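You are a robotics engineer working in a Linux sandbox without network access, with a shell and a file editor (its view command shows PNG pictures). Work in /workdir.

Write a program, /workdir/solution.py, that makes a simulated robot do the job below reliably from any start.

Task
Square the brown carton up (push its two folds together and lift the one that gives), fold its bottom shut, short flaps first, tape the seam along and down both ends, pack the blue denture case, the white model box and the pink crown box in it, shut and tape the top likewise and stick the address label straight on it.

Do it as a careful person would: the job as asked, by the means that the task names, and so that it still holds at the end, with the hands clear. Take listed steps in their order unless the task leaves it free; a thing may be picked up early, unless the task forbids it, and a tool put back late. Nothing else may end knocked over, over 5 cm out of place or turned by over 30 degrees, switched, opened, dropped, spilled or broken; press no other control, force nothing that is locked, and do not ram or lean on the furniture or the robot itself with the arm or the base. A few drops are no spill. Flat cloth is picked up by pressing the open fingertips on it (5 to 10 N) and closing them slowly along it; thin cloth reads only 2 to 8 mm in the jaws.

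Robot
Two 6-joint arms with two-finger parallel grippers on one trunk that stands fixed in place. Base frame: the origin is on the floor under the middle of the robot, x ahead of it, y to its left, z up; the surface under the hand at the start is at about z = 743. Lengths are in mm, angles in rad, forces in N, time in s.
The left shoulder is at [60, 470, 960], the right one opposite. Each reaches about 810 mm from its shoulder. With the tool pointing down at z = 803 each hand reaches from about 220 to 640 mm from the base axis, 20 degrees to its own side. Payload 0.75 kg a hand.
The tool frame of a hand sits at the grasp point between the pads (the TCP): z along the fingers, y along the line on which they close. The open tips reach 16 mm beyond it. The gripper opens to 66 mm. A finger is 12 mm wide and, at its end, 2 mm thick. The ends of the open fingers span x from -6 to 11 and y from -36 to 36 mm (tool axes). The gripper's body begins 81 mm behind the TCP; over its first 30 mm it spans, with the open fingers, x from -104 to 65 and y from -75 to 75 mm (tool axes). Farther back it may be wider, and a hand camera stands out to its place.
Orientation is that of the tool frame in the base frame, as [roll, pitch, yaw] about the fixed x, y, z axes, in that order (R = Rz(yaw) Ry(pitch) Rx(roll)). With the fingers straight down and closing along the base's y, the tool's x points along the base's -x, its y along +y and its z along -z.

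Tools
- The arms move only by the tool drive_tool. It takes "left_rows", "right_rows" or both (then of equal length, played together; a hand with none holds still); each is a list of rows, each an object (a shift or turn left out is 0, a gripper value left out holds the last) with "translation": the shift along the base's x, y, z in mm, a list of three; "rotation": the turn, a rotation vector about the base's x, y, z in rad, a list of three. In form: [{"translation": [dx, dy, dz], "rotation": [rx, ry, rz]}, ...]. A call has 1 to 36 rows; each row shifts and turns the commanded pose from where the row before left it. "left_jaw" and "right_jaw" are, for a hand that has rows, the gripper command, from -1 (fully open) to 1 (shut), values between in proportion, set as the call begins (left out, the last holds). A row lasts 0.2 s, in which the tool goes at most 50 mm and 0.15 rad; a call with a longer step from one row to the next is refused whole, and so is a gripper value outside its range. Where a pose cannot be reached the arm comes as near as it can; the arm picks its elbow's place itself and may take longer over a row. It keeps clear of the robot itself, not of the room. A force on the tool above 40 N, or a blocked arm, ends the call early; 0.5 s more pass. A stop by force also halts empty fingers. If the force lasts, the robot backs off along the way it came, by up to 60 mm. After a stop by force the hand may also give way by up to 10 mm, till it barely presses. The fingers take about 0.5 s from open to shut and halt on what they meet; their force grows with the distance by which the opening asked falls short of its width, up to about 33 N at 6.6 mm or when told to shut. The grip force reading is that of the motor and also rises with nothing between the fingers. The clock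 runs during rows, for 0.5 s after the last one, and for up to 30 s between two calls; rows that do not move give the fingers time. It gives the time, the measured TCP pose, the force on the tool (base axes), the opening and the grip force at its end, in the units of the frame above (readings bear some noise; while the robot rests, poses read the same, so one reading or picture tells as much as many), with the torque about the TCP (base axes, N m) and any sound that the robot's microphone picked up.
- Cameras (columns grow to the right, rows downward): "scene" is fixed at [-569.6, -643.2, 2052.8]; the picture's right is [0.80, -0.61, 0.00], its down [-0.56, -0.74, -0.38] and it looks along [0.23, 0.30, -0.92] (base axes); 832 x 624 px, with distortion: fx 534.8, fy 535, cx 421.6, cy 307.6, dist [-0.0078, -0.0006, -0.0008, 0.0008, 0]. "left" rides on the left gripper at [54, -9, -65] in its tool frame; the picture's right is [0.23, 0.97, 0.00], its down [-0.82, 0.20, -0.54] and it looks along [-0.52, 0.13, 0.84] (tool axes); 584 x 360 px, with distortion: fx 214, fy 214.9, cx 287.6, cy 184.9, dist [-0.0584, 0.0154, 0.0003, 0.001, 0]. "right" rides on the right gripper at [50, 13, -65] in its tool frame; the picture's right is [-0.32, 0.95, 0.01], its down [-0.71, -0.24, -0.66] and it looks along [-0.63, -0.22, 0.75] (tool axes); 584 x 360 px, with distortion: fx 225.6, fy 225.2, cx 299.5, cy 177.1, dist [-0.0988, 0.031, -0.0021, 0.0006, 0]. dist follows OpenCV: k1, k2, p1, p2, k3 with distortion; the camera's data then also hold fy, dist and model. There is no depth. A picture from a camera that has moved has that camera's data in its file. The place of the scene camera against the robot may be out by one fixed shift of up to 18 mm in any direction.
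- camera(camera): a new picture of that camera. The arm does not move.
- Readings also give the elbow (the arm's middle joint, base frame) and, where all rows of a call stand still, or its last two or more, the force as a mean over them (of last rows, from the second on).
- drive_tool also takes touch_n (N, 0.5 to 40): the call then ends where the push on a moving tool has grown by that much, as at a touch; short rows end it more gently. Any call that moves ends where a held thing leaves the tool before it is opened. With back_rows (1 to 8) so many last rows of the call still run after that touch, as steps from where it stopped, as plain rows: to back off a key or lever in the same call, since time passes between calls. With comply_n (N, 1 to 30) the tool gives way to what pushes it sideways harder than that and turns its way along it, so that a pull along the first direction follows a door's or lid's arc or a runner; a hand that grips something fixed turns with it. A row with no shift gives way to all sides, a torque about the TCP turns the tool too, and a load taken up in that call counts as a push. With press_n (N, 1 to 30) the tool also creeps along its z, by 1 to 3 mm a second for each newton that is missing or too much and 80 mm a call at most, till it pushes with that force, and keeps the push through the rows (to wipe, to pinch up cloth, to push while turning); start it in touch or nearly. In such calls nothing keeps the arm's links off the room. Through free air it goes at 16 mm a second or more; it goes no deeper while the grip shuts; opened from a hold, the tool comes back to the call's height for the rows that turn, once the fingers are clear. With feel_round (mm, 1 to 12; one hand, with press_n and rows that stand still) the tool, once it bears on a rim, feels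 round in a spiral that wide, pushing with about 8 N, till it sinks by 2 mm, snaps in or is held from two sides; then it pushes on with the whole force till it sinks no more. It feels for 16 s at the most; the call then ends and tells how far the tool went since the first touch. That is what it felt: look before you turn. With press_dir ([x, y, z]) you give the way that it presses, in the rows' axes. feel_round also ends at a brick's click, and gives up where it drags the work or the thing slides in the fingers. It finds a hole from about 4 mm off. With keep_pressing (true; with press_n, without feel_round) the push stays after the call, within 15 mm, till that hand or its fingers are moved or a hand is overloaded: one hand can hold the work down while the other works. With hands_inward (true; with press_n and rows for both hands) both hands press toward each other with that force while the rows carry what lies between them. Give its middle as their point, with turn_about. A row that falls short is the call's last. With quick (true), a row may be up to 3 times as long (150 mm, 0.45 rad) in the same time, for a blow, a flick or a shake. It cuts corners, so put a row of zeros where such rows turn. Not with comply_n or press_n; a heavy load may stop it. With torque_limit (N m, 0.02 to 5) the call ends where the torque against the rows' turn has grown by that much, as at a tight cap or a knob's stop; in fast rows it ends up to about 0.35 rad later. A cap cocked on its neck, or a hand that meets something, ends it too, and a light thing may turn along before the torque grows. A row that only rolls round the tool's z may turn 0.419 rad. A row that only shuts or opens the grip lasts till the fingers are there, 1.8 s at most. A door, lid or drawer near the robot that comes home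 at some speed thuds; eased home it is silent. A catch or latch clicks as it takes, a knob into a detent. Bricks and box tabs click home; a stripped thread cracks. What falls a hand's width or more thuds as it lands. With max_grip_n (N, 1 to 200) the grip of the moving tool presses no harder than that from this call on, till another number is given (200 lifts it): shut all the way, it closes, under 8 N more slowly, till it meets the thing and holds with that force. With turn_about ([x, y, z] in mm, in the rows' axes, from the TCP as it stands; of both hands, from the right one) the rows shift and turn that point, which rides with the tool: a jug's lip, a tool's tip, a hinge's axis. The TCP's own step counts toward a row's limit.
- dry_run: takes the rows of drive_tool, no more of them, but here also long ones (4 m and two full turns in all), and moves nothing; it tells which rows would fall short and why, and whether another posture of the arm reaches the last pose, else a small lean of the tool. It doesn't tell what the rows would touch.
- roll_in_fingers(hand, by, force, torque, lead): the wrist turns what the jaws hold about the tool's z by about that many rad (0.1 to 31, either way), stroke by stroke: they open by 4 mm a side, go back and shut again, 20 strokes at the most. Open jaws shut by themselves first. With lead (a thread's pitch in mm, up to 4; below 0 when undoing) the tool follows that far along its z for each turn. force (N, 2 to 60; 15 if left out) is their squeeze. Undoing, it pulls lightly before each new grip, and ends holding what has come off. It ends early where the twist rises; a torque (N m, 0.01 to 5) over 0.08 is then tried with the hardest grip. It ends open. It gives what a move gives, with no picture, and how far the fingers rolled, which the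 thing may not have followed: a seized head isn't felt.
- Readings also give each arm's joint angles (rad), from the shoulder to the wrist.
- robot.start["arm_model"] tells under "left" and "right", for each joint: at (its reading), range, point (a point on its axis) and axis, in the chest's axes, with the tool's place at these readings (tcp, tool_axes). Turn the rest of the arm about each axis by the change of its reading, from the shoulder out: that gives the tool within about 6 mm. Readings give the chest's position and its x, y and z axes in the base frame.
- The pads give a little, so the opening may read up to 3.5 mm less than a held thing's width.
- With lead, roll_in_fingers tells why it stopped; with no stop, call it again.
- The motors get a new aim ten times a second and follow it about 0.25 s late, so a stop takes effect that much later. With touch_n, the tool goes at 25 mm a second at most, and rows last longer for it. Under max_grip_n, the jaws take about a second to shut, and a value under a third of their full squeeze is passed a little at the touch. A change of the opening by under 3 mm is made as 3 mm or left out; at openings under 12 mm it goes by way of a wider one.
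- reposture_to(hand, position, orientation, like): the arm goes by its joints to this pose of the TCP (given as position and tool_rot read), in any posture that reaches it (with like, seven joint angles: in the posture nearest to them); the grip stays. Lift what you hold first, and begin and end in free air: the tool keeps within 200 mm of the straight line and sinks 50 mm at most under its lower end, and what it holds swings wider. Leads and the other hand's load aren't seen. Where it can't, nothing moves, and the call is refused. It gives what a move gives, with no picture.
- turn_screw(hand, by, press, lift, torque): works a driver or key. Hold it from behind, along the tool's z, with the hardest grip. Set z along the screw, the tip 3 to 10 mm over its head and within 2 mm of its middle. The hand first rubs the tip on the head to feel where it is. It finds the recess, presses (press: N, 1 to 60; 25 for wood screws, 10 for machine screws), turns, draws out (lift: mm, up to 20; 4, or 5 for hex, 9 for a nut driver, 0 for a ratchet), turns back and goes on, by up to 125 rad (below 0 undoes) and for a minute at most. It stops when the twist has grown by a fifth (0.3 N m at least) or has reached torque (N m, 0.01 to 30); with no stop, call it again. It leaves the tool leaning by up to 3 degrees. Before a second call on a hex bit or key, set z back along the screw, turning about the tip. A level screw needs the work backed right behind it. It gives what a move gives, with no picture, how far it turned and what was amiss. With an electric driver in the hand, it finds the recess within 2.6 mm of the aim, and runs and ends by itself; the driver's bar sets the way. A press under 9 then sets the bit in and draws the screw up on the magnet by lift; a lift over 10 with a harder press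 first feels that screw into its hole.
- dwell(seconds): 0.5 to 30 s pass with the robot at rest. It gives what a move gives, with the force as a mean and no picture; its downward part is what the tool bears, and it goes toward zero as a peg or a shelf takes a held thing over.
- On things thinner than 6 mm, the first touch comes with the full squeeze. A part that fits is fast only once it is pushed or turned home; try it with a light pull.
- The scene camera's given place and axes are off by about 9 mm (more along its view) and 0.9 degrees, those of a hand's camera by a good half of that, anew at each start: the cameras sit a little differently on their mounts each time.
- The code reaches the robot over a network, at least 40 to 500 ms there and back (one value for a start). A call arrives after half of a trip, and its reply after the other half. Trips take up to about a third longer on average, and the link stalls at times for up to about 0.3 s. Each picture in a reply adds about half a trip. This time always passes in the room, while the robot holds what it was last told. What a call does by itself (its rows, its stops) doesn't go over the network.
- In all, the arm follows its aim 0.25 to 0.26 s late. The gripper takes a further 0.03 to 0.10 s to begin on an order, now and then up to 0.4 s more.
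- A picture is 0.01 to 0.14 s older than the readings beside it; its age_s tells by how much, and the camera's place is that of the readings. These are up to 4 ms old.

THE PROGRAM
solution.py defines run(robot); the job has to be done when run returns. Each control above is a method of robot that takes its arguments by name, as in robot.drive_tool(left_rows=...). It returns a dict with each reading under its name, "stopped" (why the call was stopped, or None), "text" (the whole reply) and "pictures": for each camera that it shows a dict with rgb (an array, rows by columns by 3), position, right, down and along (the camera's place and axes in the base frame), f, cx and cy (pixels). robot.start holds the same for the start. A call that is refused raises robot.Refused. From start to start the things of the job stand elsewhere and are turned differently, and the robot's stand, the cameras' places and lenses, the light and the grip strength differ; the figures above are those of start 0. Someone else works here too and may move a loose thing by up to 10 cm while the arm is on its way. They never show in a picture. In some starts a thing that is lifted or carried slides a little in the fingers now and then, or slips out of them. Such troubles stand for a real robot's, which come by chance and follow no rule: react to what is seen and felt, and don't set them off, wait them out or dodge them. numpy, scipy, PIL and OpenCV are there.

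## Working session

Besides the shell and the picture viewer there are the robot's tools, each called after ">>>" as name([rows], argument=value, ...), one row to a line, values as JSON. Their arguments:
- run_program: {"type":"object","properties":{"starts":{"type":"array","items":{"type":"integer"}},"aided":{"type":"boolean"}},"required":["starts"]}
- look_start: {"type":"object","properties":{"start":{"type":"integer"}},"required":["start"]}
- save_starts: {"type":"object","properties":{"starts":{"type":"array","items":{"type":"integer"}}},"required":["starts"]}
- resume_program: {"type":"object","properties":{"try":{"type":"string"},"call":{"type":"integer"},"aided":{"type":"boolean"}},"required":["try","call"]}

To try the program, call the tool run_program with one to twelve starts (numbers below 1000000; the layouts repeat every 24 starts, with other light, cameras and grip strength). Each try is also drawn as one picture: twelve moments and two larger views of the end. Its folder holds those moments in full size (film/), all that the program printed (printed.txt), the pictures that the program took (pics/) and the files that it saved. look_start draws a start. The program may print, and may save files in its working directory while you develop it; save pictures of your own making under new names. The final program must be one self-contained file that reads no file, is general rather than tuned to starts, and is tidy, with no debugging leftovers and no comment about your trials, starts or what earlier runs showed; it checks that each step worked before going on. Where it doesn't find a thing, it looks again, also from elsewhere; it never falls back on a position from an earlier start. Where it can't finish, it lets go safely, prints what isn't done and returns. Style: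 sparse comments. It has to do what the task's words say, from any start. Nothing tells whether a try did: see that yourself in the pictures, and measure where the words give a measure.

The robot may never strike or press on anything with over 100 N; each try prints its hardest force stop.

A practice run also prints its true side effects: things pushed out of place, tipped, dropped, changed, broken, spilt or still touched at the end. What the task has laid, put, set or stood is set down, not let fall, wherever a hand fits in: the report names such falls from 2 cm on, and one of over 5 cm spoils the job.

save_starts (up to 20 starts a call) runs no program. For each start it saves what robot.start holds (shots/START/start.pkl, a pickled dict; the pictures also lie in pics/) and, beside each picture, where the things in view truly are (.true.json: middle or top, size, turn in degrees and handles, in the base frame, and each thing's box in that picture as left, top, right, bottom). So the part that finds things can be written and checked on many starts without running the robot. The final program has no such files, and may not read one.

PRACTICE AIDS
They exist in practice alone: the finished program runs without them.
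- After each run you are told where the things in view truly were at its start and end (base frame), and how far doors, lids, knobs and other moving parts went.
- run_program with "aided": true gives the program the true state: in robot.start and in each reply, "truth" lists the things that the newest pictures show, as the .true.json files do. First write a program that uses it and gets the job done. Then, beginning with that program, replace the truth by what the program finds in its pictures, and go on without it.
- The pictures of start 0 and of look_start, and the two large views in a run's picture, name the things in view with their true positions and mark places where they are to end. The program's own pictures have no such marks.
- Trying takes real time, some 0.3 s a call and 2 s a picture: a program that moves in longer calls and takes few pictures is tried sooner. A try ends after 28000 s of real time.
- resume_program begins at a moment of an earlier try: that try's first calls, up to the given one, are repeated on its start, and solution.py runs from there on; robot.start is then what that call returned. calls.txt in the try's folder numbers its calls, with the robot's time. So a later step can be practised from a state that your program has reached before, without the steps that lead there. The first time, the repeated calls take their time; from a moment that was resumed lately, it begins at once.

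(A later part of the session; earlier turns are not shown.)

View /workdir/v/a.png

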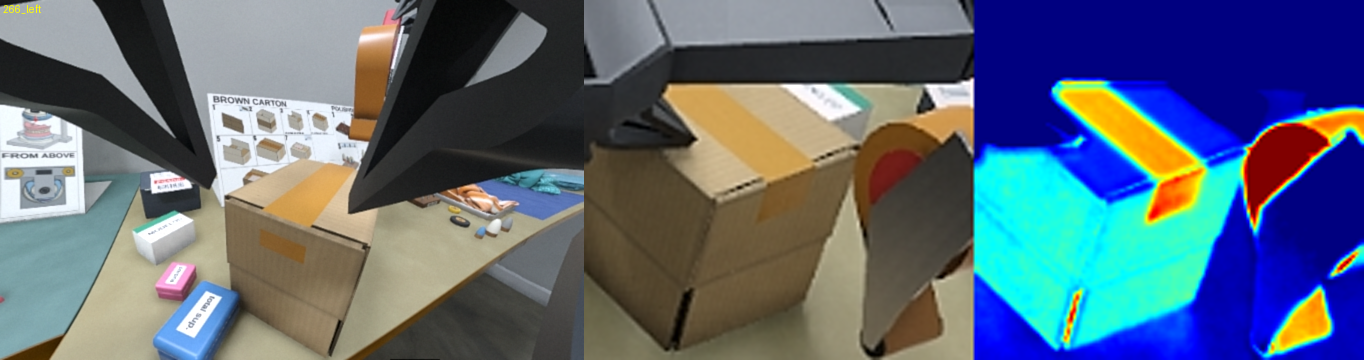

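```bash
cd /workdir && ls && cat src/a_geom.py src/b_arm.py src/z_dev.py
```

```text
__pycache__
an1.py
an2.py
an3.py
dry.py
exp
join.py
last.sh
lay.py
mk.sh
mont.py
ortho.py
pics
plot.py
reach1.py
runs
sat.py
shots
solution.py
src
start0
v
import itertools

import cv2
import numpy as np
from scipy import ndimage, sparse
from scipy.optimize import least_squares
from scipy.sparse.csgraph import connected_components
from scipy.spatial.distance import cdist
from scipy.spatial.transform import Rotation

rad, deg, norm = np.radians, np.degrees, np.linalg.norm


class Failed(Exception):
    """A step did not work out."""


# ---------------------------------------------------------------- geometry

def vec(*v):
    return np.array(v, float)


EX, EY, UP = np.eye(3)


def unit(v):
    v = np.asarray(v, float)
    return v / norm(v, axis=-1, keepdims=True)


def sind(a):
    return np.sin(rad(a))


def cosd(a):
    return np.cos(rad(a))


def wrap(a, period=2 * np.pi):
    return (a + period / 2) % period - period / 2


def rx(a):
    c, s = np.cos(a), np.sin(a)
    return np.array([[1, 0, 0], [0, c, -s], [0, s, c]])


def ry(a):
    c, s = np.cos(a), np.sin(a)
    return np.array([[c, 0, s], [0, 1, 0], [-s, 0, c]])


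def rz(a):
    c, s = np.cos(a), np.sin(a)
    return np.array([[c, -s, 0], [s, c, 0], [0, 0, 1]])


def turn(v):
    return cv2.Rodrigues(np.asarray(v, float))[0]


def turn_of(R):
    return Rotation.from_matrix(R).as_rotvec()


def axes(z, y):
    z = unit(z)
    y = unit(np.asarray(y, float) - z * np.dot(y, z))
    return np.column_stack([np.cross(y, z), y, z])


class Pose:
    def __init__(self, p=(0, 0, 0), R=None):
        self.p = np.array(p, float)
        self.R = np.eye(3) if R is None else R

    def __matmul__(self, other):
        if isinstance(other, Pose):
            return Pose(self.p + self.R @ other.p, self.R @ other.R)
        return np.asarray(other, float) @ self.R.T + self.p

    def inv(self):
        return Pose(-self.R.T @ self.p, self.R.T)

    def shifted(self, d):
        return Pose(self.p + d, self.R)

    def ahead(self, d):
        return self.shifted(self.R[:, 2] * d)

    def toward(self, other, t):
        return Pose(self.p + t * (other.p - self.p), turn(t * turn_of(other.R @ self.R.T)) @ self.R)

    @property
    def yaw(self):
        return np.arctan2(self.R[1, 0], self.R[0, 0])


class Block:
    def __init__(self, pose, size):
        self.pose, self.size = pose, np.array(size, float)

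    def distance(self, points):
        d = abs((points - self.pose.p) @ self.pose.R) - self.size / 2
        return norm(np.maximum(d, 0), axis=-1) + np.minimum(d.max(-1), 0)


def clearance(balls, things):
    """The least gap between balls (rows of x, y, z, radius) and blocks or other balls."""
    balls = np.reshape(balls, (-1, 4))
    gaps = [t.distance(balls[:, :3]) if isinstance(t, Block) else (cdist(balls[:, :3], t[:, :3]) - t[:, 3]).min(1)
            for t in things]
    return min([(g - balls[:, 3]).min() for g in gaps], default=999)


def carried(pose, balls):
    return np.column_stack([pose @ balls[:, :3], balls[:, 3]])


TIP = vec(2.5, 0, 16)


def tip_at(point, R, tip=TIP):
    return Pose(np.asarray(point, float) - R @ tip, R)


# ---------------------------------------------------------------- arms

UPPER, FORE, HAND, KINK = 305.85, 300.0, 199.7, 0.196
Q_MIN = vec(-3.05, -1.81, 0.25, -3.05, -1.83, -3.05)
Q_MAX = vec(3.05, 1.22, 3.1, 3.05, 2.19, 3.05)
FRICTION = rad([0.2, 0.65, 0.48, 0.15, 0.12, 0.3])
STIFFNESS = vec(55, 265, 227, 100, 150, 15) * 1000
OPEN = 66.0
FINGER = vec((2, 2, 11, 5), (1, 4, 0, 8), (-1, 7, -15, 12), (-12, 11, -35, 13), (6, 11, -35, 13), (-20, 13, -55, 14),
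             (8, 13, -55, 14))
PALM = vec(*[(-7, y, -86, 21) for y in range(-56, 57, 28)], (0, 0, -115, 26), (0, 0, -148, 42), (0, 0, -200, 33),
           (52, 0, -72, 17), (-95, 0, -115, 29), (-55, 0, -118, 14))


class Arm:
    """One arm. Poses and joints are true ones: the readings plus the calibrated joint offsets."""

    def __init__(self, name, reading):
        self.name = name
        self.side = 1 if name == 'left' else -1
        self.shoulder = vec(60, 470 * self.side, 960)
        self.signs = vec(-self.side, 1, 1, -self.side, 1, -self.side)
        self.offset = np.zeros(6)
        self.gap, self.load = OPEN, np.zeros((0, 4))
        self.read(reading)
        self.restart()
        self.aim = self.fk(self.q - self.sag(self.q))

    def chain(self, q):
        base = rz(q[0])
        elbow = self.shoulder + (base @ ry(q[1] + KINK))[:, 2] * UPPER
        fore = base @ ry(q[1] + q[2]) @ rz(q[3])
        wrist = elbow + fore[:, 2] * FORE
        R = fore @ ry(q[4]) @ rz(q[5])
        points = np.array([self.shoulder, self.shoulder, elbow, wrist, wrist, wrist])
        hinges = np.array([UP, base[:, 1], base[:, 1], fore[:, 2], fore[:, 1], R[:, 2]])
        return Pose(wrist + R[:, 2] * HAND, R), points, hinges

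    def fk(self, q):
        return self.chain(q)[0]

    def ik(self, pose, near=None):
        w = pose.p - pose.R[:, 2] * HAND - self.shoulder
        c = (w @ w - UPPER ** 2 - FORE ** 2) / (2 * UPPER * FORE)
        bend = np.arccos(np.clip(c, -1, 1)) - max(c - 1, 0)
        lean = np.arctan2(np.hypot(w[0], w[1]), w[2]) - np.arctan2(FORE * np.sin(bend), UPPER + FORE * np.cos(bend))
        waist = np.arctan2(w[1], w[0])
        M = (rz(waist) @ ry(lean + bend)).T @ pose.R
        both = [vec(waist, lean - KINK, bend + KINK, np.arctan2(s * M[1, 2], s * M[0, 2]),
                    s * np.arccos(np.clip(M[2, 2], -1, 1)), np.arctan2(s * M[2, 1], -s * M[2, 0])) for s in (1, -1)]
        if near is None:
            return both
        return min((near + wrap(q - near) for q in both), key=lambda q: norm(q - near))

    def room(self, q):
        """The least distance of a joint from its limit."""
        return min((q - self.offset - Q_MIN).min(), (Q_MAX - q + self.offset).min())

    def balls(self, q, gap=None):
        pose, points, _ = self.chain(q)
        finger = FINGER + vec(0, (self.gap if gap is None else gap) / 2, 0, 0)
        links = np.vstack([np.linspace(points[1], points[2], 5), np.linspace(points[2], points[3], 8)])
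        return np.vstack([carried(pose, np.vstack([finger, finger * vec(1, -1, 1, 1), PALM, self.load])),
                          np.column_stack([links, np.full(len(links), 33)])])

    def plan(self, poses, things=(), gap=None):
        """The better way through the poses: its margin (mm) to things, limits and wrist flips, and its postures."""
        found = []
        for q in self.ik(poses[0]):
            track = [q]
            for pose in poses[1:]:
                track.append(self.ik(pose, track[-1]))
            flips = [abs(b - a)[3] - 2.5 * norm(turn_of(v.R @ u.R.T)) - norm(v.p - u.p) / 150
                     for a, b, u, v in zip(track, track[1:], poses, poses[1:])]
            margin = min(100 * min(map(self.room, track)), 40 - 60 * max(flips, default=0))
            found.append((min(margin, 25) - norm(q - self.goal_q), margin, track))
        _, margin, track = max(found, key=lambda f: f[0])
        if margin > 0 and things:
            margin = min(margin, clearance([self.balls(q, gap) for q in track], things))
        elif margin <= 0:
            margin -= 100
        return margin, track

    def sag(self, q):
        pose, points, hinges = self.chain(q)
        hand = pose.R[:, 2] - 0.12 * pose.R[:, 0]
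        fore = hand + hinges[3]
        levers = np.array([hand, fore + 2.4 * unit(points[2] - points[1]), fore, hand, hand, hand])
        return rad(vec(0, 0.42, 0.42, 0.47, 0.2, 0.6)) * (np.cross(UP, levers) * hinges).sum(1)

    def give(self, q, force):
        pose, points, hinges = self.chain(q)
        return np.cross(hinges, pose.p - points) @ force / STIFFNESS

    def read(self, reading):
        get = lambda key: np.array(reading[f'{self.name}_{key}'], float)
        self.raw = Pose(get('position'), Rotation.from_euler('xyz', get('tool_rot')).as_matrix())
        self.raw_q = np.delete(get('joint angles'), 2) * self.signs
        self.force, self.width = get('wrist_force'), float(get('grip_width'))

    @property
    def q(self):
        return self.raw_q + self.offset

    @property
    def pose(self):
        return self.fk(self.q) @ self.fk(self.raw_q).inv() @ self.raw

    @property
    def tip(self):
        return self.pose @ TIP

    @property
    def goal(self):
        return self.fk(self.goal_q)

    def restart(self):
        self.aim, self.goal_q = self.raw, self.q
        self.way, self.trim, self.push = np.zeros(6), np.zeros(6), np.zeros(3)

    def want(self, q, push):
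        """The command that brings the joints to q, with allowance for sag, friction and the wanted push."""
        step = q - self.goal_q
        self.way = np.clip(self.way + (step + self.give(q, push - self.push)) / rad(0.15), -1, 1)
        self.trim *= np.exp(-norm(step[:3]) / 0.6)
        self.goal_q, self.push = q, push
        return np.clip(q - self.offset - self.sag(q) + self.way * FRICTION + self.trim + self.give(q, push), Q_MIN, Q_MAX)

    def row(self, q, push):
        aim = self.fk(self.want(q, push))
        shift, spin = aim.p - self.aim.p, turn_of(aim.R @ self.aim.R.T)
        part = min(1, 49.5 / max(norm(shift), 1e-9), 0.148 / max(norm(spin), 1e-9))
        self.aim = self.aim.toward(aim, part)
        return {'translation': (shift * part).tolist(), 'rotation': (spin * part).tolist()}

    def correct(self):
        miss = self.goal_q - self.q
        far = abs(miss) > rad(vec(0.07, 0.07, 0.1, 0.15, 0.15, 0.4))
        way = np.where(far, np.sign(miss), self.way)
        self.trim += np.where(far, np.clip(miss, -0.05, 0.05), 0) - 0.15 * (way - self.way) * FRICTION
        self.way = way


class Rig:
    """Moves the two arms."""

    def __init__(self, robot):
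        self.robot = robot
        self.left, self.right = self.arms = [Arm(name, robot.start) for name in ('left', 'right')]
        self.stopped = None

    def play(self, tracks, pushes=None, gaps=None, hold=0, **options):
        """Runs the arms along lists of joint positions. Tells whether they got through."""
        pushes, gaps = pushes or {}, gaps or {}
        arms = [a for a in self.arms if a in tracks or a in gaps or a in pushes]
        moving = max([len(t) for t in tracks.values()] + [1])
        for arm, gap in gaps.items():
            arm.gap = gap
            options[arm.name + '_jaw'] = float(np.clip(1 - 2 * gap / OPEN, -1, 1))
        before = {a: a.push for a in arms}
        for first in range(0, moving + hold, 36):
            for arm in arms:
                track = tracks.get(arm) or [arm.goal_q]
                change = pushes.get(arm, before[arm]) - before[arm]
                options[arm.name + '_rows'] = [
                    arm.row(track[min(i, len(track) - 1)], before[arm] + change * min(1, (i + 1) / min(3, moving + hold)))
                    for i in range(first, min(first + 36, moving + hold))]
            if not self.note(self.robot.drive_tool(**options), arms):
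                return False
        return True

    def note(self, reply, moved):
        self.stopped = reply['stopped'] or ('out of reach' if 'out of reach' in reply['text'] else None)
        for arm in self.arms:
            arm.read(reply)
        if self.stopped:
            for arm in moved:
                arm.restart()
        return not self.stopped

    def move(self, ways, step=35, spin=0.11, **options):
        """Takes each arm along straight lines through its poses, in step with the other."""
        ways = {a: [a.goal] + (w if isinstance(w, list) else [w]) for a, w in ways.items()}
        tracks = {a: [] for a in ways}
        for leg in range(1, max(len(w) for w in ways.values())):
            ends = {a: w[leg - 1:leg + 1] for a, w in ways.items() if leg < len(w)}
            rows = int(np.ceil(max(max(norm(b.p - a.p) / step, norm(turn_of(b.R @ a.R.T)) / spin, 0.5)
                                   for a, b in ends.values())))
            for (arm, (a, b)), i in itertools.product(ends.items(), range(rows)):
                q = arm.ik(a.toward(b, (i + 1) / rows), (tracks[arm] or [arm.goal_q])[-1])
                if arm.room(q) < -0.02:
                    raise Failed(f'the {arm.name} arm does not reach {b.p.round()} {deg(q).round()}')
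                tracks[arm].append(q)
        return self.play(tracks, **options)

    def swing(self, goals, gaps=None):
        """Takes each arm by its joints to the given posture."""
        for arm, q in goals.items():
            want = arm.want(q, np.zeros(3))
            aim = arm.fk(want)
            reply = self.robot.reposture_to(hand=arm.name, position=aim.p.tolist(),
                                            orientation=Rotation.from_matrix(aim.R).as_euler('xyz').tolist(),
                                            like=np.insert(want * arm.signs, 2, 0).tolist())
            arm.aim = aim
            self.note(reply, [arm])
        if gaps:
            self.jaws(gaps)

    def settle(self, *arms, within=1.2, tries=4):
        for _ in range(tries):
            off = [a for a in arms if norm(a.pose.p - a.goal.p) > within
                   or norm(turn_of(a.pose.R @ a.goal.R.T)) > 0.01 * within]
            if not off:
                break
            for arm in off:
                arm.correct()
            self.play({a: [a.goal_q] for a in off})

    def jaws(self, gaps, hold=3, **options):
        return self.play({}, gaps=gaps, hold=hold, **options)


import pickle, time, base64, zlib, os
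np.set_printoptions(precision=1, suppress=True, linewidth=170)
OFFS = {3: ([-0.42, -0.2, 0.0, -0.45, -1.33, -0.8], [0.1, -0.17, -0.13, -1.88, 1.36, 3.17]),
        0: ([-0.33, -0.18, 0.12, 0.15, -0.05, -1.27], [-1.19, -0.42, 0.68, 2.67, 0.5, 4.0]),
        9: ([-0.04, 0.38, -0.03, 1.55, 0.82, 0.11], [0.86, 0.52, -0.33, -1.09, -0.92, 0.99])}
class Spy:
    def __init__(s, robot, n=0, T=None):
        s.r = robot; s.start = robot.start; s.Refused = robot.Refused; s.n = n; s.T = T or {}; s.now = {}; s.log = []; s.heard = []; s.shots = []
        s.note(robot.start); s.last = robot.start
    def note(s, o):
        if o.get('truth') is not None:
            s.now = {t['name']: t for t in o['truth']}; s.T.update(s.now)
    def __getattr__(s, name):
        if name.startswith('__'): raise AttributeError(name)
        def f(**kw):
            s.n += 1
            o = getattr(s.r, name)(**kw); s.note(o)
            if name in ('drive_tool', 'reposture_to'):
                s.last = o
                extra = [l for l in o['text'].split('\n') if not l.startswith(('left_', 'right_', 'left joints', 'right joints', 'chest', 'time', 'stops so far', 'heard'))]
                s.heard += [l[7:] for l in o['text'].split('\n') if l.startswith('heard')]
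                if extra: print('   #%d' % s.n, ' | '.join(extra)[:260])
            return o
        return f
    def state(s):
        out = []
        for n, t in s.now.items():
            if 'carton' in n and 'leaflet' not in n and 'inside' not in n and t.get('size', [0])[0] < 250:
                n = ''.join('k' if w == 'back' else w[0] for w in n.split()[2:] if w != 'flap') or 'C'
                out.append('%s=%d' % (n, t['now']) if 'now' in t else '%s=%s y%d t%d' % (n, [int(v) for v in t['centre']], t['yaw'], t['tilt']))
        return ' '.join(sorted(out))
def show(rig, tag='', *arms):
    print('#%d' % rig.robot.n, tag, *['%s tip%s err%s F%s w%.1f' % (a.name[0], a.tip, a.pose.p - a.goal.p, a.force.round(), a.width) for a in arms], '|', rig.robot.state())
def snap(rig, *cams):
    for c in cams: rig.robot.camera(camera=c)
```

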